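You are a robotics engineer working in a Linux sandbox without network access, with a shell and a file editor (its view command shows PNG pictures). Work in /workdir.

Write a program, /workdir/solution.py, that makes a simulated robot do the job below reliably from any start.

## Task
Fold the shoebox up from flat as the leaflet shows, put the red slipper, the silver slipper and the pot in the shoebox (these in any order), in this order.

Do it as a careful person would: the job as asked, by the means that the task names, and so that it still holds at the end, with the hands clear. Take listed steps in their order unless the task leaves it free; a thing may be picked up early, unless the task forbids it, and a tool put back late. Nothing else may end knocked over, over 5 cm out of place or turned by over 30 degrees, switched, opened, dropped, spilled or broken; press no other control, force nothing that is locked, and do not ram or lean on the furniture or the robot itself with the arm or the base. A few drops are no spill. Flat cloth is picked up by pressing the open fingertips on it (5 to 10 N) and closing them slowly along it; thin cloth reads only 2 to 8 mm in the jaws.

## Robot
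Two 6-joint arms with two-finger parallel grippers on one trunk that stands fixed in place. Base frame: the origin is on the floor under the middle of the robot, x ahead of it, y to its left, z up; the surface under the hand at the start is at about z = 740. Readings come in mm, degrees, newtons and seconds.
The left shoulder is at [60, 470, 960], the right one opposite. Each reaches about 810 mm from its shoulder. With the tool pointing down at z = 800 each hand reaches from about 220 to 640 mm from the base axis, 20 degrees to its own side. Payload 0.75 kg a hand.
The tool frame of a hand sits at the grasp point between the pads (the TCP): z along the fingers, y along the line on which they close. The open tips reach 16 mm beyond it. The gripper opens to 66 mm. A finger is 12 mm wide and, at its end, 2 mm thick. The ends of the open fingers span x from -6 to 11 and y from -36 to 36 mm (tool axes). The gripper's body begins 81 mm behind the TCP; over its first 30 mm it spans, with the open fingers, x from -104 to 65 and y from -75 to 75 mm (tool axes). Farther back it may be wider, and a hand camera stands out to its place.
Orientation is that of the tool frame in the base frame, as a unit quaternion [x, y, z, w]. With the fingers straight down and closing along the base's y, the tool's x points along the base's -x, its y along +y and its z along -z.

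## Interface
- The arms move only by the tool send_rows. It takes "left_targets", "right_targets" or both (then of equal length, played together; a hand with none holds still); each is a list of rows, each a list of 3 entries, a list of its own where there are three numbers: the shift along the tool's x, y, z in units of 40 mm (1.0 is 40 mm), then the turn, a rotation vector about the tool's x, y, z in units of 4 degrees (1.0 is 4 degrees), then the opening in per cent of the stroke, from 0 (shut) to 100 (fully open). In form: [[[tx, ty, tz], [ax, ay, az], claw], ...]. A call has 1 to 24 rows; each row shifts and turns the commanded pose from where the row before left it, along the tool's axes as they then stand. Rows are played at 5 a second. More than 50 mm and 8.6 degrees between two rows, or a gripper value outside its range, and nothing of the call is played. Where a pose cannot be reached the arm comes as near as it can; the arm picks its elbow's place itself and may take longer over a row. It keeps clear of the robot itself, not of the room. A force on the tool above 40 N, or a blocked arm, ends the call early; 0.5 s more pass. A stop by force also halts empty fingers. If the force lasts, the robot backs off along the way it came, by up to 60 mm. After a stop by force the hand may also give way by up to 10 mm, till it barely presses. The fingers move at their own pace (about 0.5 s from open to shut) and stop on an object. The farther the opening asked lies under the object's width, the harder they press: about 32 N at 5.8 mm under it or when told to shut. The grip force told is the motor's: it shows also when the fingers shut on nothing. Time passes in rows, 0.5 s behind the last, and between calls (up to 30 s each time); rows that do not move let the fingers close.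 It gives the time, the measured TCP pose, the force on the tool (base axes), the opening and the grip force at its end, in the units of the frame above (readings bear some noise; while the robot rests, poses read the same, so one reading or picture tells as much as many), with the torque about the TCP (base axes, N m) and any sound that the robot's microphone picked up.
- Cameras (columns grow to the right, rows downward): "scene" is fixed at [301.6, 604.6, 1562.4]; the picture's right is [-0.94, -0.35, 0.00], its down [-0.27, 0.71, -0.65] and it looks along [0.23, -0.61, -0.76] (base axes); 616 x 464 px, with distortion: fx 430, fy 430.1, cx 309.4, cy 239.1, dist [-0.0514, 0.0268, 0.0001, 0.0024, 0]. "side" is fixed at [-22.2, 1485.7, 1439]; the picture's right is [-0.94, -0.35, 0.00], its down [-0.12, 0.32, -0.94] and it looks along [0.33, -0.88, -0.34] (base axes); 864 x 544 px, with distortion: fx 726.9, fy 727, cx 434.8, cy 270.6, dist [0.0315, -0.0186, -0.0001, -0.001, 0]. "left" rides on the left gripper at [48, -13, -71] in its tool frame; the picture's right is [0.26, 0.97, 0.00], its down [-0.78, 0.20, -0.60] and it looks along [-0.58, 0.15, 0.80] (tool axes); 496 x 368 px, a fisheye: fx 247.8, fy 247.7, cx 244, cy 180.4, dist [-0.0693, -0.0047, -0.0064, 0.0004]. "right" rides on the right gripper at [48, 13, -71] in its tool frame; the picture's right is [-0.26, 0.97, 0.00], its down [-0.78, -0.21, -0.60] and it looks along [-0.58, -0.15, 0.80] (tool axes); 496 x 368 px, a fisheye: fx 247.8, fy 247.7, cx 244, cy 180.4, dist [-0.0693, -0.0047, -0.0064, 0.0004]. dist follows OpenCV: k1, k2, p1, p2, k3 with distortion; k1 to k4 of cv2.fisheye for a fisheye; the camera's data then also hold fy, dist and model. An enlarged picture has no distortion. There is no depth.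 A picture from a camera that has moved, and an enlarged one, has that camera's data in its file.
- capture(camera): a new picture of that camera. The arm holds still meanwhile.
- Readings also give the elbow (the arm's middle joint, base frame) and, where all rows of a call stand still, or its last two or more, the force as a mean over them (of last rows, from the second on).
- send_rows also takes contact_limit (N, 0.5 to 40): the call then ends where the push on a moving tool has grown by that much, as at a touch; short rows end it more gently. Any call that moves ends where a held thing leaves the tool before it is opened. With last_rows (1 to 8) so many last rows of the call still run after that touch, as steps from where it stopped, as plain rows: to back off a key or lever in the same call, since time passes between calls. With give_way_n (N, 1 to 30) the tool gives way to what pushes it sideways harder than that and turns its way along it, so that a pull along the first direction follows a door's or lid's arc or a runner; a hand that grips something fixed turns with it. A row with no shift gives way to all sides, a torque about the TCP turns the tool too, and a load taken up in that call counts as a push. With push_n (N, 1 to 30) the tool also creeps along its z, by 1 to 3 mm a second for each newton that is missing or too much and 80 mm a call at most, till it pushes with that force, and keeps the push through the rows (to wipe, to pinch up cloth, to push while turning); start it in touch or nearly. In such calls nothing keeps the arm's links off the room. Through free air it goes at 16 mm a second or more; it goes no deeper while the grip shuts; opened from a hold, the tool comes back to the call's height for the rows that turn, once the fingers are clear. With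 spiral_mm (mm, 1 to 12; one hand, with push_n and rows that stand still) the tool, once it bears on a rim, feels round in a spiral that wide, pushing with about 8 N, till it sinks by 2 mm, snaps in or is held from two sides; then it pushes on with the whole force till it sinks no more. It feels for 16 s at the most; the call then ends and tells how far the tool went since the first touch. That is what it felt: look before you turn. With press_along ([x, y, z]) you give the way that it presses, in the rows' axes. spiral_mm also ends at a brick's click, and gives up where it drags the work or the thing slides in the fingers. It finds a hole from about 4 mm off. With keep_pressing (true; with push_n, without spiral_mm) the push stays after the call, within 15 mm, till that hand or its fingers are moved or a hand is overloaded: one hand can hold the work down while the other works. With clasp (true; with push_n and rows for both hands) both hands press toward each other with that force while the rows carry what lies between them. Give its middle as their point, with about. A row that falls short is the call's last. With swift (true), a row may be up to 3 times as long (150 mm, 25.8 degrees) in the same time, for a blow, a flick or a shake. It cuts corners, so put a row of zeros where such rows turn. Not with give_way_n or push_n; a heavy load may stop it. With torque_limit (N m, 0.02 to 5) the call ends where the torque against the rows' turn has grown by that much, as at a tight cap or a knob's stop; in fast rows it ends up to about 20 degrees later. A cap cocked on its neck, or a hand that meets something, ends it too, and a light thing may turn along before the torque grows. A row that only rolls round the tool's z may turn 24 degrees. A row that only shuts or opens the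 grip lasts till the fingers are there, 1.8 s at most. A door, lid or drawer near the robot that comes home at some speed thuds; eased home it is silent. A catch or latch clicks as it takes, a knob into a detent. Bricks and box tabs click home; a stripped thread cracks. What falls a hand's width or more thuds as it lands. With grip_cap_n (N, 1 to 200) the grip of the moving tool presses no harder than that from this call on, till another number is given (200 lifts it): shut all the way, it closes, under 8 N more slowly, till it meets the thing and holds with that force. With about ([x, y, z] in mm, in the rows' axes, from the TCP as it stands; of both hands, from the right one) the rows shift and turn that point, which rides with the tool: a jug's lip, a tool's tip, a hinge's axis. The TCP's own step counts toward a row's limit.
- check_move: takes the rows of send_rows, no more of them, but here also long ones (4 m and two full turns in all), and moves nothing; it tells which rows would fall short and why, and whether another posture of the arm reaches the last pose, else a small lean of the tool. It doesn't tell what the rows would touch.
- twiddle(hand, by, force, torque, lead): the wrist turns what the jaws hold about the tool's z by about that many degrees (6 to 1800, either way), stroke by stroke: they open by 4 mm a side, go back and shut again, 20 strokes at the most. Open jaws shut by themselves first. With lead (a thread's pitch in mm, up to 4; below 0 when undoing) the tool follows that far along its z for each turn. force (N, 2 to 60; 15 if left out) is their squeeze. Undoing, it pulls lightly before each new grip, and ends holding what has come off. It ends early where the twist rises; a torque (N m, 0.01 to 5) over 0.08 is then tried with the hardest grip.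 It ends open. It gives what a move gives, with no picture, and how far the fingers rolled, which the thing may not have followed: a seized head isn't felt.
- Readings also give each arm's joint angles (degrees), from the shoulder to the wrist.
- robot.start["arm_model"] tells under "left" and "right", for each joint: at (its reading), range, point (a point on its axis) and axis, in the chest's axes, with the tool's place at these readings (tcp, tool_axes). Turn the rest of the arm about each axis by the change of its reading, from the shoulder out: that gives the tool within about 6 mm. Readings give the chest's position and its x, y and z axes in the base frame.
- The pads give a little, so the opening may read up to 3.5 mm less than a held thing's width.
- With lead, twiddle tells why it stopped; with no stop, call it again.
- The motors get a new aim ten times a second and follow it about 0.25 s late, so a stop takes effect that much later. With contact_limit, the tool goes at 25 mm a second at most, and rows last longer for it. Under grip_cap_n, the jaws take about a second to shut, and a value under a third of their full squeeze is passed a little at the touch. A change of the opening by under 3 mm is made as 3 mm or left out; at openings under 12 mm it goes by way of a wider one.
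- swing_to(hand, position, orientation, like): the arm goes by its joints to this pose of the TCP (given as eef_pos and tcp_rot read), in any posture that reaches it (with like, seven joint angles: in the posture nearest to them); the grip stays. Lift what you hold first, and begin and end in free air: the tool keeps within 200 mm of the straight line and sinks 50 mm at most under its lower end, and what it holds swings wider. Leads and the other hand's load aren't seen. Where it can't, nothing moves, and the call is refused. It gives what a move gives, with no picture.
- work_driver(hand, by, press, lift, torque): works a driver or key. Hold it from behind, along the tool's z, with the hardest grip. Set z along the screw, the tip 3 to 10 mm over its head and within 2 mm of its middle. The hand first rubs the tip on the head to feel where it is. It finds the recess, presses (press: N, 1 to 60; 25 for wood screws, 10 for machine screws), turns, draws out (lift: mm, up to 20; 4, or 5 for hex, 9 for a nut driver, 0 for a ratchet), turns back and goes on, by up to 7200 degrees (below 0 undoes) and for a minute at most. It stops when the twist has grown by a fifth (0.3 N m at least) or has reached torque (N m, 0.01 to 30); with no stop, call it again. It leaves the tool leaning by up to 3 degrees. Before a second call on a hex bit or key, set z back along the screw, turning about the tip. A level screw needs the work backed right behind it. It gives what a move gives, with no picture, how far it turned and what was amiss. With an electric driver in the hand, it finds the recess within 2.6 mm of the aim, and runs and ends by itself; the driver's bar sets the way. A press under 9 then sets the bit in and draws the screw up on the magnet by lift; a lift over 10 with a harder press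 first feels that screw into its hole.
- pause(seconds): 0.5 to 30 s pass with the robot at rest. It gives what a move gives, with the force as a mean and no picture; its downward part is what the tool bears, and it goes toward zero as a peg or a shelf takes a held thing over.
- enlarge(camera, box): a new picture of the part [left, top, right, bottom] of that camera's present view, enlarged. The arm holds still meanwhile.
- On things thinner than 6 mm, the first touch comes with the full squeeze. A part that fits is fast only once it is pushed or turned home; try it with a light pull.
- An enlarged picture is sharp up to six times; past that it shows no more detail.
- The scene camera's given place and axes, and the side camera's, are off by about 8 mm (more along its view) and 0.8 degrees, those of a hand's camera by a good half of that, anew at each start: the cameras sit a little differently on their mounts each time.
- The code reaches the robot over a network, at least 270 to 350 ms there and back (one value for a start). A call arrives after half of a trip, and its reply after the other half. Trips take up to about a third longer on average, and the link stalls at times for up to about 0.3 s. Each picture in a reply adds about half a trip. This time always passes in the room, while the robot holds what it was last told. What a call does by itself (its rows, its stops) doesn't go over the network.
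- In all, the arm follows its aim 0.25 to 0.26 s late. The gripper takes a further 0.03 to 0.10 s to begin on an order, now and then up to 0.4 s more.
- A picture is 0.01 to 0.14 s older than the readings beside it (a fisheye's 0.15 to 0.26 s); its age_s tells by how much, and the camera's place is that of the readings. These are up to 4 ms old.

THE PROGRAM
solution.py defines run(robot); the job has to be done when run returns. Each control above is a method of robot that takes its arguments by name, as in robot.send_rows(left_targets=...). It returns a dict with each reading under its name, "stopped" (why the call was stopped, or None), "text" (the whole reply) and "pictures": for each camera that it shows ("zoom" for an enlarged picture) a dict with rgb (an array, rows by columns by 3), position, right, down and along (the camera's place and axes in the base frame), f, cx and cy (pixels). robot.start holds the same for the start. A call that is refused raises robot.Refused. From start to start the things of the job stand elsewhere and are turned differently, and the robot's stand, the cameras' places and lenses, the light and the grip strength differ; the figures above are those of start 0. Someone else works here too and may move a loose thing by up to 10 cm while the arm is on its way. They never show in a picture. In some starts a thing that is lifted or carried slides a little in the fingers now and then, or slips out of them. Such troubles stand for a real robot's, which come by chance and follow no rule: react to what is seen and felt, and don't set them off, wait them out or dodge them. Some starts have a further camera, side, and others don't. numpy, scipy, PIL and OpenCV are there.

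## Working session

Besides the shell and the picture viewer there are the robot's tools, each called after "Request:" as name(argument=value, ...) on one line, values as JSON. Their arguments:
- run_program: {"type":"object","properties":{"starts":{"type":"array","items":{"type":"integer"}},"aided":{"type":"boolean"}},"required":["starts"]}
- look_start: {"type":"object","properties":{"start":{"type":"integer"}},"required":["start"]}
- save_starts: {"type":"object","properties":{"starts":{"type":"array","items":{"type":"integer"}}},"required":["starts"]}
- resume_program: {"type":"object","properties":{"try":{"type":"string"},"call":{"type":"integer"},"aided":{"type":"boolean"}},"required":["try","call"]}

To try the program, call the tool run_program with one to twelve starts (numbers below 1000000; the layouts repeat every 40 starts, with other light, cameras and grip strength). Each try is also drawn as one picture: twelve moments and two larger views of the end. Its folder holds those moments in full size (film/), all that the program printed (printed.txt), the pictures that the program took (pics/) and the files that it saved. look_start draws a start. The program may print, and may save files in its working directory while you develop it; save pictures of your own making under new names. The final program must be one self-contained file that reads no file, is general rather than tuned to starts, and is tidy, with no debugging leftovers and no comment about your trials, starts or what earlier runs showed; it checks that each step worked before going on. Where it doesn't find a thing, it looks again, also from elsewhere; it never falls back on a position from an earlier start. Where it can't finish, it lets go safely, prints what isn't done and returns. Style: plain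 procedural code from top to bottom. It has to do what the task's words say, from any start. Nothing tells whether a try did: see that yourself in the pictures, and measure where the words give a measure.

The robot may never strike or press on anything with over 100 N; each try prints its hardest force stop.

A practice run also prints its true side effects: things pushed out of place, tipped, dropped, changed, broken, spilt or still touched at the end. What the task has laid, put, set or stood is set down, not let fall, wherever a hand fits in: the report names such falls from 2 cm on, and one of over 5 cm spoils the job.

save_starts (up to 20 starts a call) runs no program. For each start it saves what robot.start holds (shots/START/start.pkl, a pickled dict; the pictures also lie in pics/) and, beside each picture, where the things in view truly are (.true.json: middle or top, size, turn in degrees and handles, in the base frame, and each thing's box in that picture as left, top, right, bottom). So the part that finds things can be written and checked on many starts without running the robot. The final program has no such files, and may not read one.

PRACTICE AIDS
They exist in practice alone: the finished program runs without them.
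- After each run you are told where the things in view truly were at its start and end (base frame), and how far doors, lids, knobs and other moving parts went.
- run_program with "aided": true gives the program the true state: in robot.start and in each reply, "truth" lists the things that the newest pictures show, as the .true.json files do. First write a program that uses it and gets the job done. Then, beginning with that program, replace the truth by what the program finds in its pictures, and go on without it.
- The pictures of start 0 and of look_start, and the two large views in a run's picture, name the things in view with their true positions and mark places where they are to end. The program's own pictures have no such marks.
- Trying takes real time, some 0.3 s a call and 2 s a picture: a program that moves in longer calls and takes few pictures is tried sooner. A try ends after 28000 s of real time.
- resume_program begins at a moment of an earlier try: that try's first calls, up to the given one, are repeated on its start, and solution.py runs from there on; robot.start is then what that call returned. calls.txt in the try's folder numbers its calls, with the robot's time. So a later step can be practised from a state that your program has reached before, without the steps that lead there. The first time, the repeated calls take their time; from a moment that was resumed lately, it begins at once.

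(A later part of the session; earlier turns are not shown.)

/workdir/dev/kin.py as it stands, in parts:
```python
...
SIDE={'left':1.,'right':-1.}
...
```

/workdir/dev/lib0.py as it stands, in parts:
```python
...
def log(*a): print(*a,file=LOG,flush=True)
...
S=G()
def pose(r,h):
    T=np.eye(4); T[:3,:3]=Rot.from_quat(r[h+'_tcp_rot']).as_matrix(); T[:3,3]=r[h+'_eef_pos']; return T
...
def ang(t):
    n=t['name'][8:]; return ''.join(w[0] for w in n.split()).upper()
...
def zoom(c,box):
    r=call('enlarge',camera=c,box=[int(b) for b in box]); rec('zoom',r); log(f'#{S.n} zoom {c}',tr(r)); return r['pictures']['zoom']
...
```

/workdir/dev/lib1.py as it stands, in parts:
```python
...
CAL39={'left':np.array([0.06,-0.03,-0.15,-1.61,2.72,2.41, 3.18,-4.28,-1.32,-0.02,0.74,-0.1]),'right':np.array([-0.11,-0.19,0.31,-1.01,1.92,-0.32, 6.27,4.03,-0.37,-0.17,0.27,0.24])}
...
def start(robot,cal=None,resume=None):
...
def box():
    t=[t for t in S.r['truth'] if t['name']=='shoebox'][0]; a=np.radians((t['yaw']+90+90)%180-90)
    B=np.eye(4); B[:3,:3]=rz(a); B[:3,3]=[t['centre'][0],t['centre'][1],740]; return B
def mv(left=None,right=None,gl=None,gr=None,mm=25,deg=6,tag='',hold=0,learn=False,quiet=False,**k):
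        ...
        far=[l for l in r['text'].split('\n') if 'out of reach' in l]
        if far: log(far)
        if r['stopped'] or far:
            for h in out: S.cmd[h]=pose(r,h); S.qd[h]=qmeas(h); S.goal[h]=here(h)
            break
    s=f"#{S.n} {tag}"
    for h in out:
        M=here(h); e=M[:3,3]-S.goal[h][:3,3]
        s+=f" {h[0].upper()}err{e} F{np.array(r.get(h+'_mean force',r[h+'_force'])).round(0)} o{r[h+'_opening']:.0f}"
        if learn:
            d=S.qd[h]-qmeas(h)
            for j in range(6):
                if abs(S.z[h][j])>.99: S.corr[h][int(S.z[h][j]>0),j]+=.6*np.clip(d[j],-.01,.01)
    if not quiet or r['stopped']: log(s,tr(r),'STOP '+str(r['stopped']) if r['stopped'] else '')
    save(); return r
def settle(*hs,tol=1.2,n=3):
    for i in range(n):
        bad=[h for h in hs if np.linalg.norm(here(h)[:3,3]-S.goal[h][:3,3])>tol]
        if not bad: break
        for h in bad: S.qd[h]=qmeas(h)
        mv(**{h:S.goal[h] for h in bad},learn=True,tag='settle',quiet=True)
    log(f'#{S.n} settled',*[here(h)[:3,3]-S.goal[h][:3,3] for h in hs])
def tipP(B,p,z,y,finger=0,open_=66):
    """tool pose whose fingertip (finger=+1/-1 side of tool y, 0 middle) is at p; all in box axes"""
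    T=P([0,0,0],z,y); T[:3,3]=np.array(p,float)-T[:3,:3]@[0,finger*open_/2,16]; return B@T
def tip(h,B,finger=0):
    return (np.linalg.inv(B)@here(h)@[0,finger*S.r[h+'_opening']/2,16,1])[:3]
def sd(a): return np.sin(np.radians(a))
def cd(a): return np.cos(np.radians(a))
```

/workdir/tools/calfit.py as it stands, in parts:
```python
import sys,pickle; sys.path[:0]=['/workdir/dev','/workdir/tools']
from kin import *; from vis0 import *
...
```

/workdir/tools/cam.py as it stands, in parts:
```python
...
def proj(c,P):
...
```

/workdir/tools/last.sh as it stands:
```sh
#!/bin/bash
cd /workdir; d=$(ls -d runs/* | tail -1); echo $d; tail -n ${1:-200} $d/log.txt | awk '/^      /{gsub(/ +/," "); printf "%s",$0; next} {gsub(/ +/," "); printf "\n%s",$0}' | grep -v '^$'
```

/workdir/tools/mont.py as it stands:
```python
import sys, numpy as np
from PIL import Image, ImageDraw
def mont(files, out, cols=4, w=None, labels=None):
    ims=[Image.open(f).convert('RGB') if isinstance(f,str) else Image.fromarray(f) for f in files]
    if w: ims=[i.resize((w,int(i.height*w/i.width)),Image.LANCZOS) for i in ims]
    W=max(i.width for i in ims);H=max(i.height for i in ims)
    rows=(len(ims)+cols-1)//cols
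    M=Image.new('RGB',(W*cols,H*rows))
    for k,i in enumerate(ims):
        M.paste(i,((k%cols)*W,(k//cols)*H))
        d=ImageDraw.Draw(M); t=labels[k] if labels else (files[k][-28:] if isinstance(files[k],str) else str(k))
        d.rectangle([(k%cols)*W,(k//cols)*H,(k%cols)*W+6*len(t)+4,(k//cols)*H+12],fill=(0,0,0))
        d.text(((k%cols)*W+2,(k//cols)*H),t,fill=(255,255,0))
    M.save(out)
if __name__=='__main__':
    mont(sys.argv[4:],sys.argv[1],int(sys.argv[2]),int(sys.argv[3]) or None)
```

```bash
cd /workdir; tools/last.sh
```

```text
runs/012_start39
#3 Rerr[ 0.2 -2.2 -9.4] F[-6. -7. -1.] o66 box[411, -17, 741] -91/0 
=== cycle 0 BW 0.0
#8 settled [-0.6 -1.5 -1.5]
#9 touch Rerr[-0.8 -0.4 3.5] F[-6. -7. 11.] o66 box[411, -17, 741] -91/0  [ 71.3 -85.5 1.4] [137.2 -85.4 -0. ] 0.1
#10 close Rerr[-0.5 1. 3.7] F[ 2. 1. 15.] o62 box[413, -16, 741] -91/0  [ 71.7 -85. 1.6] [133.3 -84.9 0.3] 7.2
#11 t18 Rerr[-0.8 2.7 2.8] F[5. 7. 2.] o40 box[420, -15, 741] -90/0  [ 73.2 -85.8 2.1] [111.1 -86.3 14.5] 0.5
#12 t36 Rerr[-1.4 -2.1 -8.4] F[ 6. 8. -5.] o8 box[424, -17, 741] -89/0  [ 78.2 -90.3 3.2] [ 84.9 -90.5 8. ] 0.1
#13 t54 Rerr[-0.7 -1.1 -7.2] F[1. 1. 2.] o0 box[424, -17, 741] -89/0  [ 75.3 -89. 13.4] [ 75.6 -89. 13.7] 0.1
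#14 cap scene box[424, -17, 741] -89/0 
#15 open Rerr[ 3.2 -0.5 3.3] F[5. 4. 1.] o65 box[422, -17, 741] -89/0  [ 63. -88. 3.6] [100.8 -89.1 56.7] 0.2
#16 back Rerr[-2.3 -1.1 -6.5] F[-11. -9. 3.] o66 box[421, -16, 741] -90/0 
#17 up Rerr[-3.1 -2. -9.9] F[ 0. 0. -4.] o66 box[421, -16, 741] -90/0 
=== cycle 1 BW 0.1
#22 settled [ 0. 0.2 -1.8]
#23 touch Rerr[-1. 0.3 3.6] F[-8. -6. 14.] o66 box[422, -16, 741] -89/0  [ 68.5 -85.8 1.8] [134.3 -87. -0.1] 0.1
#24 close Rerr[-0.1 1.2 3.4] F[ 2. 2. 12.] o62 box[423, -15, 741] -89/0  [ 70.1 -85.9 1.4] [132.6 -87. -0.2] 3.3
#25 t18 Rerr[-0.1 2.2 3.3] F[ 8. 7. -3.] o40 box[429, -15, 741] -88/0 BW=0  [ 73.8 -86.2 2.8] [111.2 -87.7 15.2] 0.2
#26 t36 Rerr[-1.7 -0.7 -4.5] F[ 8. 8. -6.] o1 box[430, -15, 741] -88/0 BW=0  [ 84.8 -89.7 9.5] [ 85.6 -89.7 10. ] 0.0
#27 t54 Rerr[-0.9 -2.7 -6. ] F[1. 0. 3.] o1 box[430, -15, 741] -88/0 BW=0  [ 78.7 -91.6 14.8] [ 79.2 -91.6 15.5] 0.0
#28 open Rerr[ 1.3 -0.8 3.9] F[ 5. 5. -2.] o65 box[429, -15, 741] -88/0 BW=0  [ 63.5 -89. 4.2] [101.4 -90.7 57.2] 0.1
#29 back Rerr[-3.7 -1.4 -5.7] F[-11. -9. 2.] o66 box[429, -16, 741] -88/0 
#30 up Rerr[-1.8 -0.8 -1.7] F[-2. -1. -4.] o66 box[429, -16, 741] -88/0 
=== cycle 2 BW 0.2
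FAR right 613.2394600788693
#35 settled [ 0.8 -0.7 16.2]
['right hand out of reach, approached as far as the arm can: row 1 (row 1: joint 2 at its end (1 is at the shoulder); short by 9.0 mm and 1.0 degrees)']
#36 touch Rerr[0. 0. 0.] F[-29. -22. 8.] o66 box[429, -16, 741] -88/0  [ 73.4 -85.4 26.5] [139.1 -85.4 25.9] 0.1
#37 close Rerr[ -1. -0.6 -13.8] F[-19. -15. 7.] o30 box[429, -16, 741] -88/0  [ 90.3 -86. 12.5] [120.3 -86. 12.4] 0.1
#38 t18 Rerr[1.5 0.7 0.8] F[5. 4. 8.] o0 box[438, -13, 741] -87/0  [ 95.2 -88.7 1.5] [ 95.2 -88.7 1.5] 21.2
#39 t36 Rerr[ 3.4 1. -2.6] F[9. 7. 3.] o0 box[438, -13, 741] -87/0  [ 95. -88.4 2.3] [ 95. -88.4 2.3] 20.5
#40 t54 Rerr[0. 0. 0.] F[-3. -3. 6.] o0 box[436, -13, 741] -87/0 STOP stopped in row 7 (right hand): the force on the tool passed its limit at 47 N (the readings are from after the stop); the commanded pose is now the measured one [ 94.7 -89.1 8.7] [ 94.7 -89.1 8.7] 21.9
#41 open Rerr[4. 1.7 9.3] F[ 5. 6. -6.] o38 box[433, -11, 741] -87/0  [ 87.6 -89.3 9.3] [109.6 -90.5 40.3] 0.0
FAR right 619.1154016393241
#42 back Rerr[-0.3 0.9 22.4] F[-27. -20. 8.] o66 box[425, -15, 741] -89/0 
FAR right 619.6980380191626
FAR right 621.1572465901578
FAR right 623.4868727944652
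#43 up Rerr[-8. -5.4 21.4] F[14. 11. -1.] o66 box[425, -15, 741] -89/0 
=== cycle 3 BW 0.0
#48 settled [-4. -0.9 -7.2]
#49 touch Rerr[3.8 4.6 4.4] F[-12. -11. 18.] o66 box[432, -11, 741] -88/0  [ 67.8 -85.1 1.4] [133.7 -86. 1.9] 0.2
#50 close Rerr[ 2.4 11.4 4.3] F[-4. -1. 17.] o0 box[458, -4, 741] -87/0  [ 72. -85.9 1.5] [ 72. -85.9 1.5] 2.8
#51 t11 Rerr[ 5.1 0.7 10.4] F[11. 9. -4.] o0 box[459, -8, 741] -87/0  [ 73.6 -93.2 6.6] [ 73.6 -93.2 6.6] 0.0
#52 t21 Rerr[ 5. 1.5 10. ] F[10. 9. -5.] o0 box[459, -8, 741] -87/0  [ 73.5 -92.6 6.3] [ 73.5 -92.6 6.3] 0.0
#53 t32 Rerr[6.9 1.4 9.4] F[ 8. 8. -6.] o0 box[459, -8, 741] -87/0  [ 75.5 -92.8 6. ] [ 75.5 -92.8 6. ] 0.0
#54 open Rerr[ 7.9 0.4 15.6] F[-0. -0. -5.] o8 box[459, -8, 741] -87/0  [ 75.4 -93.8 15.9] [ 81.9 -94.3 20.5] 0.1
#55 back Rerr[-1.5 1. -4.6] F[-8. -6. 7.] o40 box[459, -9, 741] -87/0 
#56 up Rerr[-1.7 -1.4 18.7] F[-0. 0. -4.] o40 box[459, -9, 741] -87/0 
#57 cap right box[459, -9, 741] -87/0 
=== cycle 0 FW 0.1
#59 Rerr[0. 0. 0.] F[-1. -1. 4.] o66 box[459, -9, 741] -87/0 STOP stopped in row 4 (right hand): the force on the tool passed its limit at 40 N (the readings are from after the stop); the commanded pose is now the measured one
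#59 settled [0. 0. 0.]
#60 touch Rerr[4.9 4.1 4. ] F[ -9. -11. 23.] o65 box[465, -5, 741] -88/0  [-72.3 -87. 1.6] [-137.3 -86.2 0.9] 0.0
#61 close Rerr[7.9 5.1 4.1] F[-5. -7. 20.] o60 box[466, -4, 741] -88/0  [-72.7 -86.7 1.8] [-132.6 -86.3 0.9] 3.7
#62 t18 Rerr[6.9 3.9 3.5] F[4. 1. 8.] o35 box[455, -5, 741] -89/0 FW=1  [-73.5 -88. 3. ] [-106.6 -89.2 14.7] 0.2
#63 t36 Rerr[-2.6 -1.2 -5.7] F[-11. -8. 4.] o0 box[444, -9, 741] -90/0 FW=1  [-82.9 -91.2 8.3] [-82.9 -91.2 8.3] 3.1
FAR right 613.486860394827
FAR right 620.8951149272854
#64 t54 Rerr[-12.8 -7.3 3.4] F[-2. -1. 4.] o0 box[444, -9, 741] -90/0 FW=1  [-85. -96.8 22.5] [-85. -96.8 22.5] 2.9
#65 cap scene box[444, -9, 741] -90/0 FW=1
FAR right 619.5240155352816
FAR right 619.5240155352816
FAR right 619.5240155352816
#66 open Rerr[-9.7 -3.7 23.6] F[14. 11. -5.] o66 box[444, -9, 741] -90/0 FW=1  [-60.5 -90.6 24.6] [-104.5 -95.5 73.4] 0.1
FAR right 618.909125190499
#67 back Rerr[2.6 2. 5.8] F[ 5. 7. -5.] o66 box[444, -9, 741] -90/0 FW=1 
#68 up Rerr[-5.5 0.6 10.8] F[ 1. -1. -4.] o66 box[444, -9, 741] -90/0 FW=1 
=== cycle 1 FW 1.0
#70 Rerr[0. 0. 0.] F[-2. -4. 1.] o66 box[444, -9, 741] -90/0 FW=1 STOP stopped in row 4 (right hand): the force on the tool passed its limit at 40 N (the readings are from after the stop); the commanded pose is now the measured one
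#70 settled [0. 0. 0.]
#71 touch Rerr[4.4 3.3 4.3] F[ -9. -12. 22.] o65 box[451, -3, 741] -91/0 FW=1  [-73.9 -90. 1.5] [-138.9 -89.3 1.5] 0.2
#72 close Rerr[7.9 3.9 4.2] F[-1. -4. 20.] o58 box[451, -3, 741] -91/0 FW=1  [-73.7 -89. 1.6] [-132. -88.7 1.4] 4.9
#73 t18 Rerr[8.2 4. 3.7] F[-1. -5. 14.] o38 box[442, -2, 741] -91/0 FW=1  [-74.5 -89. 2.5] [-109.9 -89.6 15.1] 0.0
#74 t36 Rerr[-1.8 0.9 -5.9] F[-10. -7. 2.] o0 box[429, -4, 741] -92/0  [-83.7 -92.1 7.7] [-83.7 -92.1 7.7] 5.5
#75 t54 Rerr[-5.1 -0.8 0.8] F[-7. -5. 4.] o0 box[429, -4, 741] -92/0  [-79.3 -93.6 19.8] [-79.3 -93.6 19.8] 5.5
#76 open Rerr[-1.8 1.3 13.9] F[13. 10. -4.] o66 box[430, -3, 741] -92/0  [-56.8 -90.1 14.6] [-99.4 -93.8 64.7] 0.1
#77 back Rerr[4.8 1.4 3.3] F[ 5. 7. -5.] o66 box[430, -3, 741] -92/0 
#78 up Rerr[-2.8 -0.9 7.9] F[ 1. -1. -4.] o66 box[430, -3, 741] -92/0 
=== cycle 2 FW 0.2
#83 settled [ 2.1 2.3 -6.5]
#84 touch Rerr[2.5 3.4 5.3] F[-14. -14. 34.] o66 box[430, -3, 741] -92/0  [-69. -81.6 4.9] [-134.7 -81.7 0.3] 0.4
#85 close Rerr[0. 0. 0.] F[-14. -14. 34.] o64 box[430, -3, 741] -92/0 STOP stopped in row 1 (right hand): the force on the tool passed its limit at 44 N (the readings are from after the stop); the commanded pose is now the measured one [-71.7 -80.6 5. ] [-135.1 -81.4 0.6] 2.1
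#86 t18 Rerr[7.6 1.7 2.5] F[-5. -7. 5.] o31 box[425, -5, 741] -93/0  [-76.1 -82. 3.1] [-104.7 -82.2 14.1] 0.0
#87 t36 Rerr[ 5.3 -2.3 2.1] F[-9. -7. 3.] o0 box[421, -7, 741] -94/0  [-82.4 -85.3 17.4] [-82.4 -85.3 17.4] 21.2
#88 t54 Rerr[ 5.3 -4.3 6.6] F[-14. -10. 3.] o0 box[421, -7, 741] -94/0  [-74.7 -87. 28.6] [-74.7 -87. 28.6] 21.5
#89 open Rerr[ 5.9 -4.3 15.2] F[12. 10. -6.] o66 box[421, -7, 741] -94/0  [-54.9 -84.7 15.2] [-92.7 -89. 69. ] 0.1
#90 back Rerr[9.4 0.1 2.9] F[ 6. 7. -4.] o66 box[421, -7, 741] -94/0 
#91 up Rerr[ 3.6 -1.6 4.2] F[ 1. -1. -4.] o66 box[421, -7, 741] -94/0 
=== cycle 3 FW 0.0
#96 settled [3.6 1.5 1.1]
#97 touch Rerr[ 1.6 -2.3 4. ] F[-10. -17. 29.] o66 box[421, -6, 741] -94/0  [-70.1 -88.1 2.1] [-136. -88.5 0.4] 0.1
#98 close Rerr[ 0.5 -1.8 3.4] F[-12. -19. 29.] o63 box[420, -6, 741] -94/0  [-71.7 -87.3 1.4] [-135. -88.5 -0.1] 5.2
#99 t18 Rerr[6.9 2.3 3.2] F[-3. -5. 4.] o35 box[419, -5, 741] -96/0  [-75.6 -86.3 3.4] [-108.3 -87.6 14.8] 0.0
#100 t36 Rerr[4.9 2.3 3.8] F[-8. -7. 2.] o0 box[418, -5, 741] -97/0  [-86.9 -88.3 18.6] [-86.9 -88.3 18.6] 8.4
#101 t54 Rerr[ 5.5 -3. 6.4] F[-10. -8. 4.] o0 box[418, -5, 741] -97/0  [-78.5 -93.1 28.3] [-78.5 -93.1 28.3] 9.1
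#102 open Rerr[ 2.4 -5.6 16.8] F[11. 9. -5.] o66 box[418, -5, 741] -97/0  [-62.8 -93.7 16.7] [-99.7 -98.5 71.1] 0.1
#103 back Rerr[ 1.2 -0.2 0.7] F[ 5. 7. -5.] o66 box[418, -5, 741] -97/0 
#104 up Rerr[ 1.3 3.8 10.7] F[-0. -0. -5.] o66 box[418, -5, 741] -97/0 
#105 cap right box[418, -5, 741] -97/0 
#106 cap scene box[418, -5, 741] -97/0 
```

```bash
cd /workdir; head -32 runs/011_start39/log.txt | awk '/^      /{gsub(/ +/," "); printf "%s",$0; next} {gsub(/ +/," "); printf "\n%s",$0}'; echo; awk '/^      /{gsub(/ +/," "); printf "%s",$0; next} {gsub(/ +/," "); printf "\n%s",$0}' runs/010_start39/log.txt | head -50; ls runs/011_start39/pics runs/010_start39/pics
```

```text
=== cap 6
#7 settled [-0.5 0.4 -2.4]
#8 touch Lerr[-1. 1.8 2.9] F[-5. 3. 16.] o66 box[411, -17, 741] -91/0  [ -1. 227.7 -0.6] [ -1.1 161.8 0.9]
#9 close Lerr[-0.6 1.8 2.7] F[-7. 6. 16.] o61 box[412, -15, 741] -91/0  [ -0.7 225.2 -0.7] [ -0.6 164.4 0.7] 7.1
#10 t4 Lerr[1.2 0.1 4.5] F[-8. 9. 12.] o61 box[413, -17, 741] -92/0 LWT=3 LIW=3  [ 1.3 223.1 4.5] [ 1.2 162.6 0.7]
#11 t12 Lerr[ 1.8 -0.5 5.2] F[-8. 9. 13.] o60 box[413, -17, 741] -92/0 LWT=7 LIW=8  [ 2. 221.3 13.7] [ 1.8 162.2 1.4]
#12 cap left box[413, -17, 741] -92/0 LWT=7 LIW=8
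#14 up Lerr[-0.3 -2.5 -1. ] F[ 1. -1. -4.] o66 box[413, -19, 741] -92/0 
=== cap 8
#17 settled [-0.4 0.5 0.1]
#18 touch Lerr[0.3 0. 4.3] F[-6. 4. 15.] o66 box[413, -19, 741] -92/0  [ 0.2 225.9 -0.8] [ 0.5 160.1 1.4]
#19 close Lerr[0.8 4.2 3.9] F[-6. 8. 21.] o57 box[414, -18, 741] -92/0  [ 0.1 226. -0.9] [ 1. 168.6 0.6] 6.7
#20 t4 Lerr[3.1 0.2 5.4] F[-10. 10. 12.] o55 box[413, -21, 741] -92/0 LIW=5  [ 3.2 220.7 4.1] [ 3.3 165.5 0.6]
#21 t12 Lerr[ 3.4 -0.1 5.7] F[-8. 10. 12.] o55 box[413, -21, 741] -92/0 LWT=4 LIW=10  [ 3.4 219.2 12.2] [ 3.4 165.5 1. ]
#22 t20 Lerr[ 3.9 -0.1 6.2] F[-6. 8. 10.] o55 box[413, -21, 741] -92/0 LWT=7 LIW=14  [ 4.1 217.1 20.1] [ 4.1 165.3 1.8]
#23 cap left box[413, -21, 741] -92/0 LWT=7 LIW=14
#25 up Lerr[-0.1 -1.4 0.8] F[ 2. -1. -4.] o66 box[413, -20, 741] -92/0 
=== cap 6
#30 settled [-0.2 0.1 0.5]
#31 touch Lerr[-0. -0.6 3.6] F[-10. 8. 13.] o66 box[413, -21, 741] -92/0  [ 0.1 225.3 -0.9] [ -0.2 159.4 0.6]
#32 close Lerr[ 3.4 -1.8 3.8] F[-7. 8. 12.] o55 box[412, -24, 741] -93/0 LIW=0  [ 3.5 218.9 -0.7] [ 3.5 163.6 0.8] 6.1

=== cap 6
#7 settled [-1.5 2. -2.3]
#8 touch Lerr[-0. 1. 3.3] F[-1. 1. 16.] o66 box[411, -17, 741] -91/0  [ -0.1 228.8 -0.7] [ 0.1 163. 2.3]
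#9 cap left box[411, -17, 741] -91/0 
#10 close Lerr[0.2 6.1 2.5] F[-7. 8. 20.] o56 box[411, -17, 741] -91/0  [ -0.2 229. -0.9] [ 0.3 173.4 0.9] 4.6
#11 t4 Lerr[ 0.7 -0.5 1.5] F[-5. 5. 6.] o40 box[411, -17, 741] -91/0  [ 0.6 214.5 3.7] [ 0.8 174.3 1.1]
#12 t12 Lerr[-1. 0.2 -1.4] F[-5. 6. 3.] o15 box[411, -6, 741] -91/0  [ -1. 201.8 4.9] [ -1. 187.3 1.8]
#13 t20 Lerr[-1.8 1.4 -3.8] F[-6. 8. 2.] o0 box[411, -3, 741] -91/0  [ -1.9 194.7 4.8] [ -1.9 194.7 4.8]
#14 cap left box[411, -3, 741] -91/0 
#15 open Lerr[3.4 3.8 3.8] F[-4. 7. 11.] o64 box[415, -20, 741] -91/0 LIW=1 
#16 up Lerr[ 0.1 -0.1 -3.1] F[-0. 2. -4.] o66 box[414, -21, 741] -91/0 LIW=1 
=== cap 10
#20 settled [ 0.3 -0.4 0.6]
#21 touch Lerr[ 0.6 -1.2 3.5] F[-5. 4. 12.] o66 box[414, -21, 741] -91/0 LIW=1  [ 0.7 226.6 -0.6] [ 0.7 160.8 2.6]
#22 close Lerr[4.7 0.5 2.7] F[-5. 6. 12.] o27 box[413, -35, 741] -92/0  [ 4.8 208.7 -0.4] [ 4.9 182.1 0.9] 8.1
#23 t4 Lerr[ 1.3 -1.2 1.3] F[-6. 4. 6.] o11 box[411, -33, 741] -92/0  [ 1.4 199.3 1.6] [ 1.5 188.2 0.9]
#24 t15 Lerr[ 0. 0.2 -1.2] F[-7. 7. 4.] o0 box[411, -28, 741] -91/0  [ -0.1 194.7 1.3] [ -0.1 194.7 1.3]
#25 t26 Lerr[-1. 1.1 -3. ] F[-7. 8. 3.] o0 box[410, -27, 741] -91/0  [ -1.1 194.7 1.8] [ -1.1 194.7 1.8]
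#26 t37 Lerr[-0.5 0.5 -2.8] F[-8. 10. 3.] o0 box[410, -27, 741] -91/0  [ -0.6 192.8 4.1] [ -0.6 192.8 4.1]
#27 t48 Lerr[-1.1 0.8 -3. ] F[-10. 13. 4.] o0 box[410, -27, 741] -91/0  [ -1.2 191.3 5.8] [ -1.2 191.3 5.8]
#28 cap left box[410, -27, 741] -91/0 
#29 open Lerr[ 6.6 -0.2 16.2] F[-1. 3. 17.] o63 box[410, -28, 741] -91/0 LWT=-1 LIW=1 
#30 up Lerr[ 1.2 -1.9 0.3] F[ 8. -11. -5.] o66 box[406, -30, 762] -91/5 LOW=-2 LWT=-5 LIW=-6 
=== cap 4
#35 settled [-0. 0.2 -0.8]
#36 touch Lerr[-0.1 0.5 3.1] F[-5. 5. 10.] o66 box[402, -40, 741] -91/0 LWT=0 LIW=0  [ -0.1 228.4 -0.7] [ -0.1 162.6 2. ]
#37 close Lerr[0.6 1.7 3. ] F[-4. 5. 14.] o61 box[402, -40, 741] -91/0 LWT=0 LIW=0  [ 0.5 227.2 -0.6] [ 0.7 166.3 1.7] 2.5
#38 t4 Lerr[ 0.8 -1.4 1.4] F[-6. 5. 4.] o45 box[403, -37, 741] -91/0  [ 0.9 215.6 3.8] [ 1. 171.1 1.1]
#39 t15 Lerr[-0. 0.2 -1.5] F[-6. 6. 2.] o12 box[403, -29, 741] -90/0  [ -0.1 200. 7. ] [ -0. 188.2 3.8]
#40 t26 Lerr[-0.7 -0. -1. ] F[-7. 9. 2.] o1 box[403, -29, 741] -90/0  [ -0.7 192.2 11.5] [ -0.7 191.4 11.1]
#41 t37 Lerr[-0.5 0.7 -1. ] F[-8. 11. 2.] o1 box[403, -29, 741] -90/0  [ -0.6 189.8 16.5] [ -0.6 189.1 16.1]
#42 t48 Lerr[ 0.2 -0.5 -1.1] F[-10. 15. 3.] o1 box[403, -29, 741] -90/0 RBE=1  [ 0.2 184.6 20.7] [ 0.2 184. 20.2]
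#43 cap left box[403, -29, 741] -90/0 RBE=1
#44 open Lerr[ 1.7 -0.5 4.7] F[-5. 7. 9.] o64 box[403, -31, 741] -91/0 RBE=1 LWT=1 
#45 up Lerr[ 1.1 -2.5 1.3] F[ 10. -11. -4.] o66 box[403, -31, 741] -90/0 LWT=1 runs/010_start39/pics:
000_left.json
000_left.png
000_right.json
000_right.png
000_scene.json
000_scene.png
000_side.json
000_side.png
011_left.json
011_left.png
018_left.json
018_left.png
036_left.json
036_left.png
055_left.json
055_left.png

runs/011_start39/pics:
000_left.json
000_left.png
000_right.json
000_right.png
000_scene.json
000_scene.png
000_side.json
000_side.png
015_left.json
015_left.png
029_left.json
029_left.png
049_left.json
049_left.png
```

```bash
cd /workdir; cat >> dev/lib1.py <<'E'
def variant():
    import fcntl
    with open('/workdir/dev/ctr','a+') as f:
        fcntl.flock(f,fcntl.LOCK_EX); f.seek(0); n=len(f.read()); f.write('x')
    log('VARIANT',n); return n
def now(n): return [t for t in S.r['truth'] if 'now' in t and ang(t)==n][0]['now']
def g(h,x): return {'gl' if h=='left' else 'gr':x}
def tipzoom(h,finger,w=70):
    from cam import proj
    c=S.pics[h]; T0=pose(S.robot.start,h) if not hasattr(S,'T0') else S.T0[h]
    uv=proj(c,np.array([(T0@[0,finger*S.r[h+'_opening']/2,14,1])[:3]]))[0]
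    return zoom(h,[uv[0]-w/2,uv[1]-w*.37,uv[0]+w/2,uv[1]+w*.37])
E
python3 - <<'E'
import re
s=open('/workdir/dev/lib1.py').read()
s=s.replace("if abs(S.z[h][j])>.99: S.corr[h][int(S.z[h][j]>0),j]+=.6*np.clip(d[j],-.01,.01)","if abs(S.z[h][j])>.99 and not r['stopped'] and not far: k_=int(S.z[h][j]>0); S.corr[h][k_,j]=np.clip(S.corr[h][k_,j]+.5*np.clip(d[j],-.006,.006),-.01,.01)")
open('/workdir/dev/lib1.py','w').write(s)
E
cat > solution.py <<'E'
import sys,time; sys.path.insert(0,'/workdir/dev')
from lib1 import *
def flip(h,su,v,name,cap_,dep,bias,pics=False):
    s=SIDE[h]; y=np.array([s,0,0]); f=-su*s
    def L(B,t,u,z,o): return tipP(B,[su*u,v,z],[su*sd(t),0,-cd(t)],y,f,o)
    def rep(): log('      ',tip(h,box(),f)[[0,2]],tip(h,box(),-f)[[0,2]],S.r[h+'_opening'],S.r[h+'_finger_force'],'A',now(name))
    B=box(); o=66; log('=== cap',cap_,'dep',dep,'bias',bias)
    mv(**{h:L(B,bias,72,50,o)},**g(h,100),quiet=True,grip_cap_n=cap_); mv(**{h:L(B,bias,72,12,o)},mm=6,learn=True,quiet=True); settle(h)
    mv(**{h:L(B,bias,72,dep,o)},mm=3,tag='touch'); rep()
    mv(**g(h,0),hold=8,tag='close'); rep()
    if pics: tipzoom(h,-f)
    o2=S.r[h+'_opening']; u=72+(o-o2)/2
    for t in (0,1.5,3,6,10,16,22):
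        r=mv(**{h:L(B,t,u,dep-1.5,o2)},deg=1.5,tag=f't{t:.0f}'); rep()
        if pics and t in (1.5,6): tipzoom(h,-f)
        if r[h+'_opening']<45: break
    mv(**{h:L(B,t,u,4,o2)},quiet=True,**g(h,100),hold=2)
    mv(**{h:L(B,0,u,50,66)},tag='up')
def run(robot):
    k=variant()
    start(robot,CAL39)
    B=box(); mv(left=tipP(B,[-100,70,150],[0,0,-1],[1,0,0]),mm=40,deg=8)
    V=[[(6,-2,-1.3),(12,-2,-1.3)],[(3,-2,-1.3),(6,-6,-1.3)],[(6,-2,0),(15,-8,-1.3)]][k]
    for i,(c,d,b) in enumerate(V): flip('left',-1,70,'FW',c,d,b,pics=True)
E
rm -f dev/ctr
```

```text
(no output)
```

Request:
run_program(starts=[39,39,39], aided=true)

```text
start 39: the program ran to its end; ended at 59 s after 34 calls; force stops 0; side effects: none; picture: runs/013_start39/film.png
truly, at the start (base frame, mm): shoebox middle [411.0, -17.0, 741.0], turned -91.0 degrees; red slipper middle [403.0, 336.0, 758.0], turned -56.0 degrees; shoebox inside top [415.0, -17.0, 742.0], turned -91.0 degrees; silver slipper middle [327.0, -298.0, 758.0], turned 14.0 degrees; pot middle [534.0, -286.0, 759.0], turned -86.0 degrees; shoebox left front ear middle [311.0, 123.0, 741.0], turned to 0.0 degrees (shut 90.0, open 0.0); shoebox right front ear middle [305.0, -152.0, 741.0], turned to 0.0 degrees (shut 90.0, open 0.0); shoebox right outer wall middle [408.0, -152.0, 741.0], turned to 0.0 degrees (shut 90.0, open 0.0); shoebox right wall top middle [407.0, -182.0, 741.0], turned to 0.0 degrees (shut 90.0, open 0.0); shoebox front wall middle [307.0, -15.0, 741.0], turned to 0.0 degrees (shut 90.0, open 0.0); shoebox right inner wall middle [407.0, -213.0, 741.0], turned to 0.0 degrees (shut 90.0, open 0.0); shoebox left outer wall middle [414.0, 117.0, 741.0], turned to 0.0 degrees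 (shut 90.0, open 0.0); shoebox left wall top middle [415.0, 148.0, 741.0], turned to 0.0 degrees (shut 90.0, open 0.0); shoebox left inner wall middle [416.0, 178.0, 741.0], turned to 0.0 degrees (shut 90.0, open 0.0); shoebox right back ear middle [511.0, -157.0, 741.0], turned to 0.0 degrees (shut 90.0, open 0.0); shoebox left back ear middle [517.0, 118.0, 741.0], turned to 0.0 degrees (shut 90.0, open 0.0)
truly, at the end (base frame, mm): shoebox middle [422.0, -22.0, 741.0], turned -89.0 degrees; red slipper middle [403.0, 336.0, 758.0], turned -56.0 degrees; shoebox inside top [426.0, -22.0, 742.0], turned -89.0 degrees; silver slipper middle [327.0, -298.0, 758.0], turned 14.0 degrees; pot middle [534.0, -286.0, 759.0], turned -86.0 degrees; shoebox left front ear middle [318.0, 114.0, 741.0], turned to 0.1 degrees (shut 90.0, open 0.0); shoebox front wall middle [318.0, -23.0, 741.0], turned to 0.0 degrees (shut 90.0, open 0.0); shoebox left outer wall middle [421.0, 112.0, 741.0], turned to 0.0 degrees (shut 90.0, open 0.0); shoebox left wall top middle [421.0, 143.0, 741.0], turned to -0.0 degrees (shut 90.0, open 0.0); shoebox left inner wall middle [420.0, 173.0, 741.0], turned to -0.0 degrees (shut 90.0, open 0.0); shoebox right front ear middle [320.0, -161.0, 741.0], turned to 0.2 degrees (shut 90.0, open 0.0); shoebox left back ear middle [524.0, 116.0, 741.0], turned to 0.1 degrees (shut 90.0, open 0.0); shoebox back wall middle [527.0, -21.0, 741.0], turned to 0.0 degrees (shut 90.0, open 0.0); shoebox right outer wall middle [423.0, -157.0, 741.0], turned to 0.0 degrees (shut 90.0, open 0.0); shoebox right wall top middle [424.0, -188.0, 741.0], turned to -0.0 degrees (shut 90.0, open 0.0); shoebox right inner wall middle [424.0, -218.0, 741.0], turned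 to -0.0 degrees (shut 90.0, open 0.0)
truly, parts that move: shoebox left front ear turns from 90 (shut) to 0 (open) degrees: 0 at the start, 0 to 0.1 on the way, 0.1 at the end; shoebox right front ear turns from 90 (shut) to 0 (open) degrees: 0 at the start, 0 to 0.4 on the way, 0.2 at the end; shoebox right outer wall turns from 90 (shut) to 0 (open) degrees: 0 at the start, 0 to 0.2 on the way, 0 at the end; shoebox right wall top turns from 90 (shut) to 0 (open) degrees: 0 at the start, 0 to 0 on the way, -0 at the end; shoebox front wall turns from 90 (shut) to 0 (open) degrees: 0 at the start, 0 to 7.3 on the way, 0 at the end; shoebox right inner wall turns from 90 (shut) to 0 (open) degrees: 0 at the start, -0.1 to 0 on the way, -0 at the end; shoebox left outer wall turns from 90 (shut) to 0 (open) degrees: 0 at the start, 0 to 0.1 on the way, 0 at the end; shoebox left wall top turns from 90 (shut) to 0 (open) degrees: 0 at the start, 0 to 0 on the way, -0 at the end
```

```bash
cd /workdir; tools/last.sh; d=runs/013_start39; python3 tools/mont.py view/m.png 3 440 $d/pics/*zoom.png
```

```text
runs/013_start39
VARIANT 0
#3 Lerr[-1. 1.5 -8.7] F[-5. 9. -1.] o66 box[411, -17, 741] -91/0 
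=== cap 6 dep -2 bias -1.3
#8 settled [-0. 0.5 -3.5]
#9 touch Lerr[ 0.5 -0.2 3.2] F[-4. 6. 16.] o66 box[411, -18, 741] -91/0  [-71.6 1.1] [-137.5 -0.3] 65.9 0.1 A 0.0
#10 close Lerr[-0.1 -0.5 3.4] F[-4. 7. 20.] o64 box[411, -18, 741] -91/0  [-72.9 1.4] [-137.3 -0.1] 64.4 4.0 A 0.0
#11 zoom left box[411, -18, 741] -91/0 
#12 t0 Lerr[ 1.6 -1.2 4.5] F[-7. 12. 17.] o61 box[411, -18, 741] -91/0  [-72.9 1.2] [-133.7 0.7] 60.8 3.7 A 0.1
#13 t2 Lerr[ 6.3 -1. 4.2] F[ 1. 4. 11.] o48 box[409, -18, 741] -91/0  [-72.5 1.3] [-120.4 1.7] 47.9 2.1 A 0.1
#14 zoom left box[408, -18, 741] -91/0 
#15 t3 Lerr[ 8.3 -1.3 3.8] F[ 1. 4. 11.] o30 box[404, -18, 741] -91/0  [-74.3 1.5] [-104.3 2.5] 30.0 1.9 A 0.1
#17 up Lerr[-1. -1. -2.5] F[ 5. -9. -4.] o66 box[410, -21, 741] -91/0 
=== cap 12 dep -2 bias -1.3
#22 settled [-0.8 0.7 -1.6]
#23 touch Lerr[0.1 0.8 3.2] F[-8. 13. 16.] o65 box[411, -22, 741] -91/0  [-73.2 1.2] [-138.6 -0.3] 65.4 0.1 A 0.2
#24 close Lerr[ 1.4 -2.9 3.2] F[-6. 7. 13.] o52 box[415, -23, 741] -90/0  [-81.2 1.1] [-133.4 -0.2] 52.2 9.7 A 0.3
#25 zoom left box[415, -23, 741] -90/0 
#26 t0 Lerr[ 1.3 -3.3 4.5] F[-6. 8. 12.] o52 box[416, -23, 741] -90/0 FW=1  [-82.1 1.4] [-134.3 0.7] 52.2 10.0 A 1.1
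#27 t2 Lerr[ 1.8 -3.2 4.6] F[-7. 9. 14.] o52 box[416, -23, 741] -90/0 FW=3  [-81.8 1.3] [-134. 2.3] 52.2 9.5 A 2.9
#28 zoom left box[416, -23, 741] -90/0 FW=3
#29 t3 Lerr[ 1.7 -3.3 4.8] F[-6. 8. 11.] o52 box[416, -23, 741] -90/0 FW=4  [-81.8 1.6] [-133.9 3.7] 52.2 10.9 A 4.2
#30 t6 Lerr[ 1.4 -3.2 4.9] F[-7. 9. 13.] o52 box[416, -23, 741] -90/0 FW=7  [-82.1 1.6] [-134.1 6.6] 52.2 10.9 A 7.3
#31 zoom left box[416, -23, 741] -90/0 FW=7
#32 t10 Lerr[ 2.9 -2.8 4.3] F[-3. 4. 11.] o44 box[413, -23, 741] -90/0  [-81.6 1.7] [-124.9 8.9] 43.9 0.1 A 0.0
#34 up Lerr[-0.3 -0.7 -2.8] F[ 5. -9. -4.] o66 box[422, -22, 741] -89/0 
```

View /workdir/view/m.png

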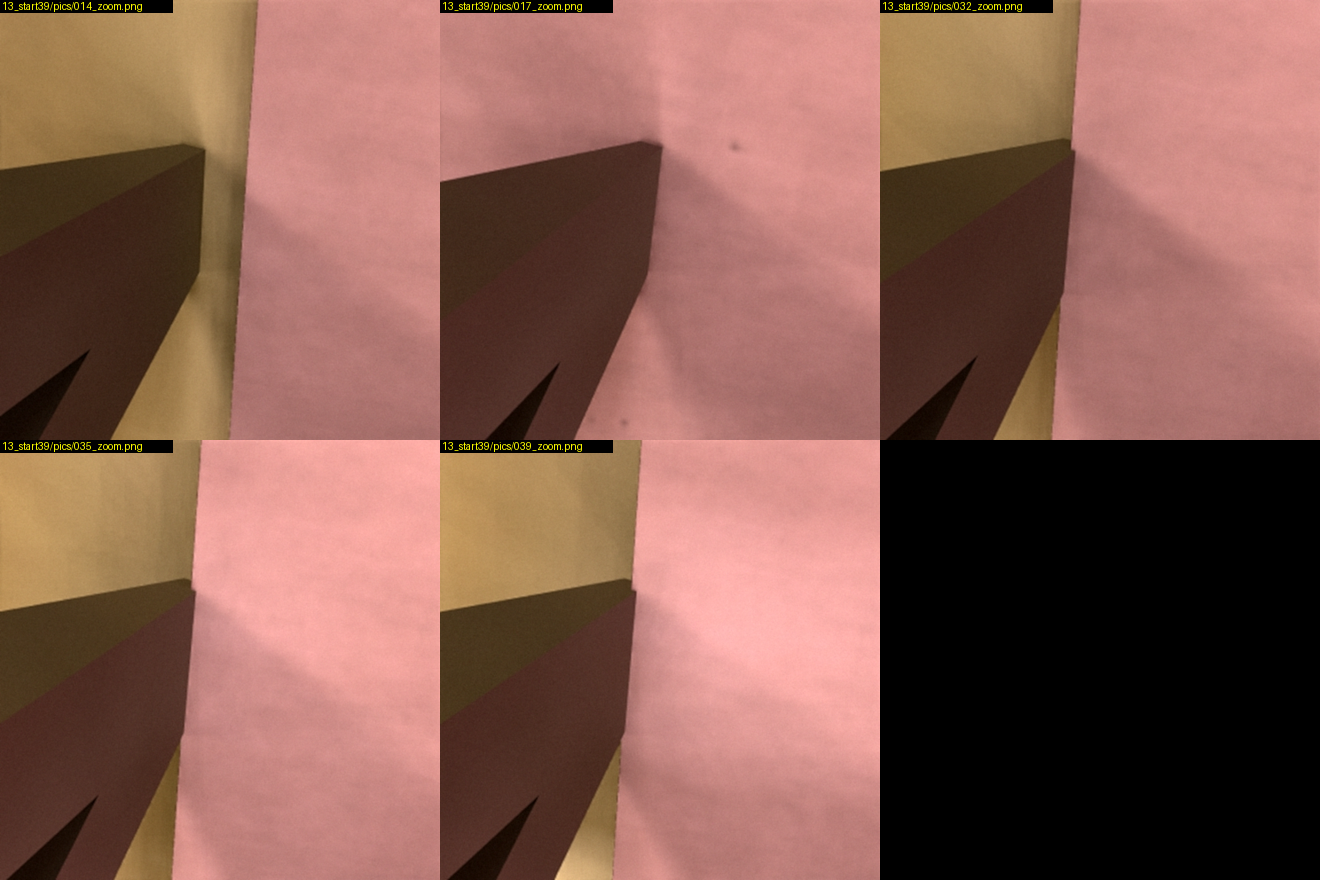

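```bash
cd /workdir; cat > solution.py <<'E'
import sys,time; sys.path.insert(0,'/workdir/dev')
from lib1 import *
def flip(h,su,v,name,cap_,dep,bias,top):
    s=SIDE[h]; y=np.array([s,0,0]); f=-su*s
    def L(B,t,u,z,o): return tipP(B,[su*u,v,z],[su*sd(t),0,-cd(t)],y,f,o)
    def rep(): log('      ',tip(h,box(),f)[[0,2]],tip(h,box(),-f)[[0,2]],S.r[h+'_opening'],S.r[h+'_finger_force'],'A',now(name))
    B=box(); o=66; log('=== cap',cap_,'dep',dep,'bias',bias)
    mv(**{h:L(B,bias,70,50,o)},**g(h,100),quiet=True,grip_cap_n=20); mv(**{h:L(B,bias,70,14,o)},mm=6,learn=True,quiet=True); settle(h)
    mv(**{h:L(B,bias,70,-1.5,o)},mm=3,tag='touch'); rep()
    mv(**g(h,58/.66),hold=3,tag='close'); rep()
    o2=S.r[h+'_opening']; u=70+(o-o2)/2
    mv(**{h:L(B,bias,u,dep,o2)},**g(h,50/.66),grip_cap_n=cap_,hold=2,tag='cap'); rep()
    for t in (2,5,10,16,22,32,42,54):
        if t>top: break
        r=mv(**{h:L(B,t,u,dep,o2)},deg=2,tag=f't{t:.0f}'); rep(); tt=t
        if r[h+'_opening']<52: break
    mv(**{h:L(B,tt,u,dep,o2)},**g(h,100),hold=2,grip_cap_n=20,tag='open'); rep()
    mv(**{h:[L(B,tt,u-3,5,66),L(B,0,u-3,8,66),L(B,0,u-3,60,66)]},tag='up'); rep()
def run(robot):
    start(robot,CAL39)
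    B=box(); mv(left=tipP(B,[-100,70,150],[0,0,-1],[1,0,0]),mm=40,deg=8)
    for c,d,b,top in ((6,-5,-1.3,16),(9,-7,-1.3,16),(4,-4,-1.3,16),(7,-6,-1.3,42)): flip('left',-1,85,'FW',c,d,b,top)
E
```

```text
(no output)
```

Request:
run_program(starts=[39], aided=true)

```text
start 39: the program ran to its end; ended at 93 s after 56 calls; force stops 0; side effects: none; picture: runs/014_start39/film.png
truly, at the start (base frame, mm): shoebox middle [411.0, -17.0, 741.0], turned -91.0 degrees; red slipper middle [403.0, 336.0, 758.0], turned -56.0 degrees; shoebox inside top [415.0, -17.0, 742.0], turned -91.0 degrees; silver slipper middle [327.0, -298.0, 758.0], turned 14.0 degrees; pot middle [534.0, -286.0, 759.0], turned -86.0 degrees; shoebox left front ear middle [311.0, 123.0, 741.0], turned to 0.0 degrees (shut 90.0, open 0.0); shoebox right front ear middle [305.0, -152.0, 741.0], turned to 0.0 degrees (shut 90.0, open 0.0); shoebox right outer wall middle [408.0, -152.0, 741.0], turned to 0.0 degrees (shut 90.0, open 0.0); shoebox right wall top middle [407.0, -182.0, 741.0], turned to 0.0 degrees (shut 90.0, open 0.0); shoebox front wall middle [307.0, -15.0, 741.0], turned to 0.0 degrees (shut 90.0, open 0.0); shoebox right inner wall middle [407.0, -213.0, 741.0], turned to 0.0 degrees (shut 90.0, open 0.0); shoebox left outer wall middle [414.0, 117.0, 741.0], turned to 0.0 degrees (shut 90.0, open 0.0); shoebox left wall top middle [415.0, 148.0, 741.0], turned to 0.0 degrees (shut 90.0, open 0.0); shoebox left inner wall middle [416.0, 178.0, 741.0], turned to 0.0 degrees (shut 90.0, open 0.0); shoebox right back ear middle [511.0, -157.0, 741.0], turned to 0.0 degrees (shut 90.0, open 0.0); shoebox left back ear middle [517.0, 118.0, 741.0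], turned to 0.0 degrees (shut 90.0, open 0.0)
truly, at the end (base frame, mm): shoebox middle [444.0, -29.0, 741.0], turned -91.0 degrees; red slipper middle [403.0, 336.0, 758.0], turned -56.0 degrees; shoebox inside top [448.0, -29.0, 742.0], turned -91.0 degrees; silver slipper middle [327.0, -298.0, 758.0], turned 14.0 degrees; pot middle [534.0, -286.0, 759.0], turned -86.0 degrees; shoebox left front ear middle [343.0, 111.0, 743.0], turned to 0.1 degrees (shut 90.0, open 0.0); shoebox front wall middle [339.0, -27.0, 743.0], turned to 3.9 degrees (shut 90.0, open 0.0); shoebox left outer wall middle [446.0, 106.0, 741.0], turned to 0.1 degrees (shut 90.0, open 0.0); shoebox left wall top middle [446.0, 137.0, 741.0], turned to -0.0 degrees (shut 90.0, open 0.0); shoebox left inner wall middle [447.0, 167.0, 741.0], turned to -0.0 degrees (shut 90.0, open 0.0); shoebox left back ear middle [549.0, 107.0, 741.0], turned to 0.0 degrees (shut 90.0, open 0.0); shoebox right front ear middle [338.0, -165.0, 743.0], turned to 0.3 degrees (shut 90.0, open 0.0); shoebox back wall middle [548.0, -30.0, 741.0], turned to -0.0 degrees (shut 90.0, open 0.0); shoebox right outer wall middle [441.0, -163.0, 741.0], turned to 0.1 degrees (shut 90.0, open 0.0); shoebox right wall top middle [441.0, -194.0, 741.0], turned to 0.0 degrees (shut 90.0, open 0.0); shoebox right inner wall middle [440.0, -224.0, 741.0], turned to 0.0 degrees (shut 90.0, open 0.0)
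truly, parts that move: shoebox left front ear turns from 90 (shut) to 0 (open) degrees: 0 at the start, 0 to 0.1 on the way, 0.1 at the end; shoebox right front ear turns from 90 (shut) to 0 (open) degrees: 0 at the start, 0 to 0.3 on the way, 0.3 at the end; shoebox right outer wall turns from 90 (shut) to 0 (open) degrees: 0 at the start, 0 to 0.2 on the way, 0.1 at the end; shoebox right wall top turns from 90 (shut) to 0 (open) degrees: 0 at the start, 0 to 0 on the way, 0 at the end; shoebox front wall turns from 90 (shut) to 0 (open) degrees: 0 at the start, 0 to 18.2 on the way, 3.9 at the end; shoebox right inner wall turns from 90 (shut) to 0 (open) degrees: 0 at the start, 0 to 0 on the way, 0 at the end; shoebox left outer wall turns from 90 (shut) to 0 (open) degrees: 0 at the start, 0 to 0.1 on the way, 0.1 at the end; shoebox left wall top turns from 90 (shut) to 0 (open) degrees: 0 at the start, 0 to 0 on the way, -0 at the end
```

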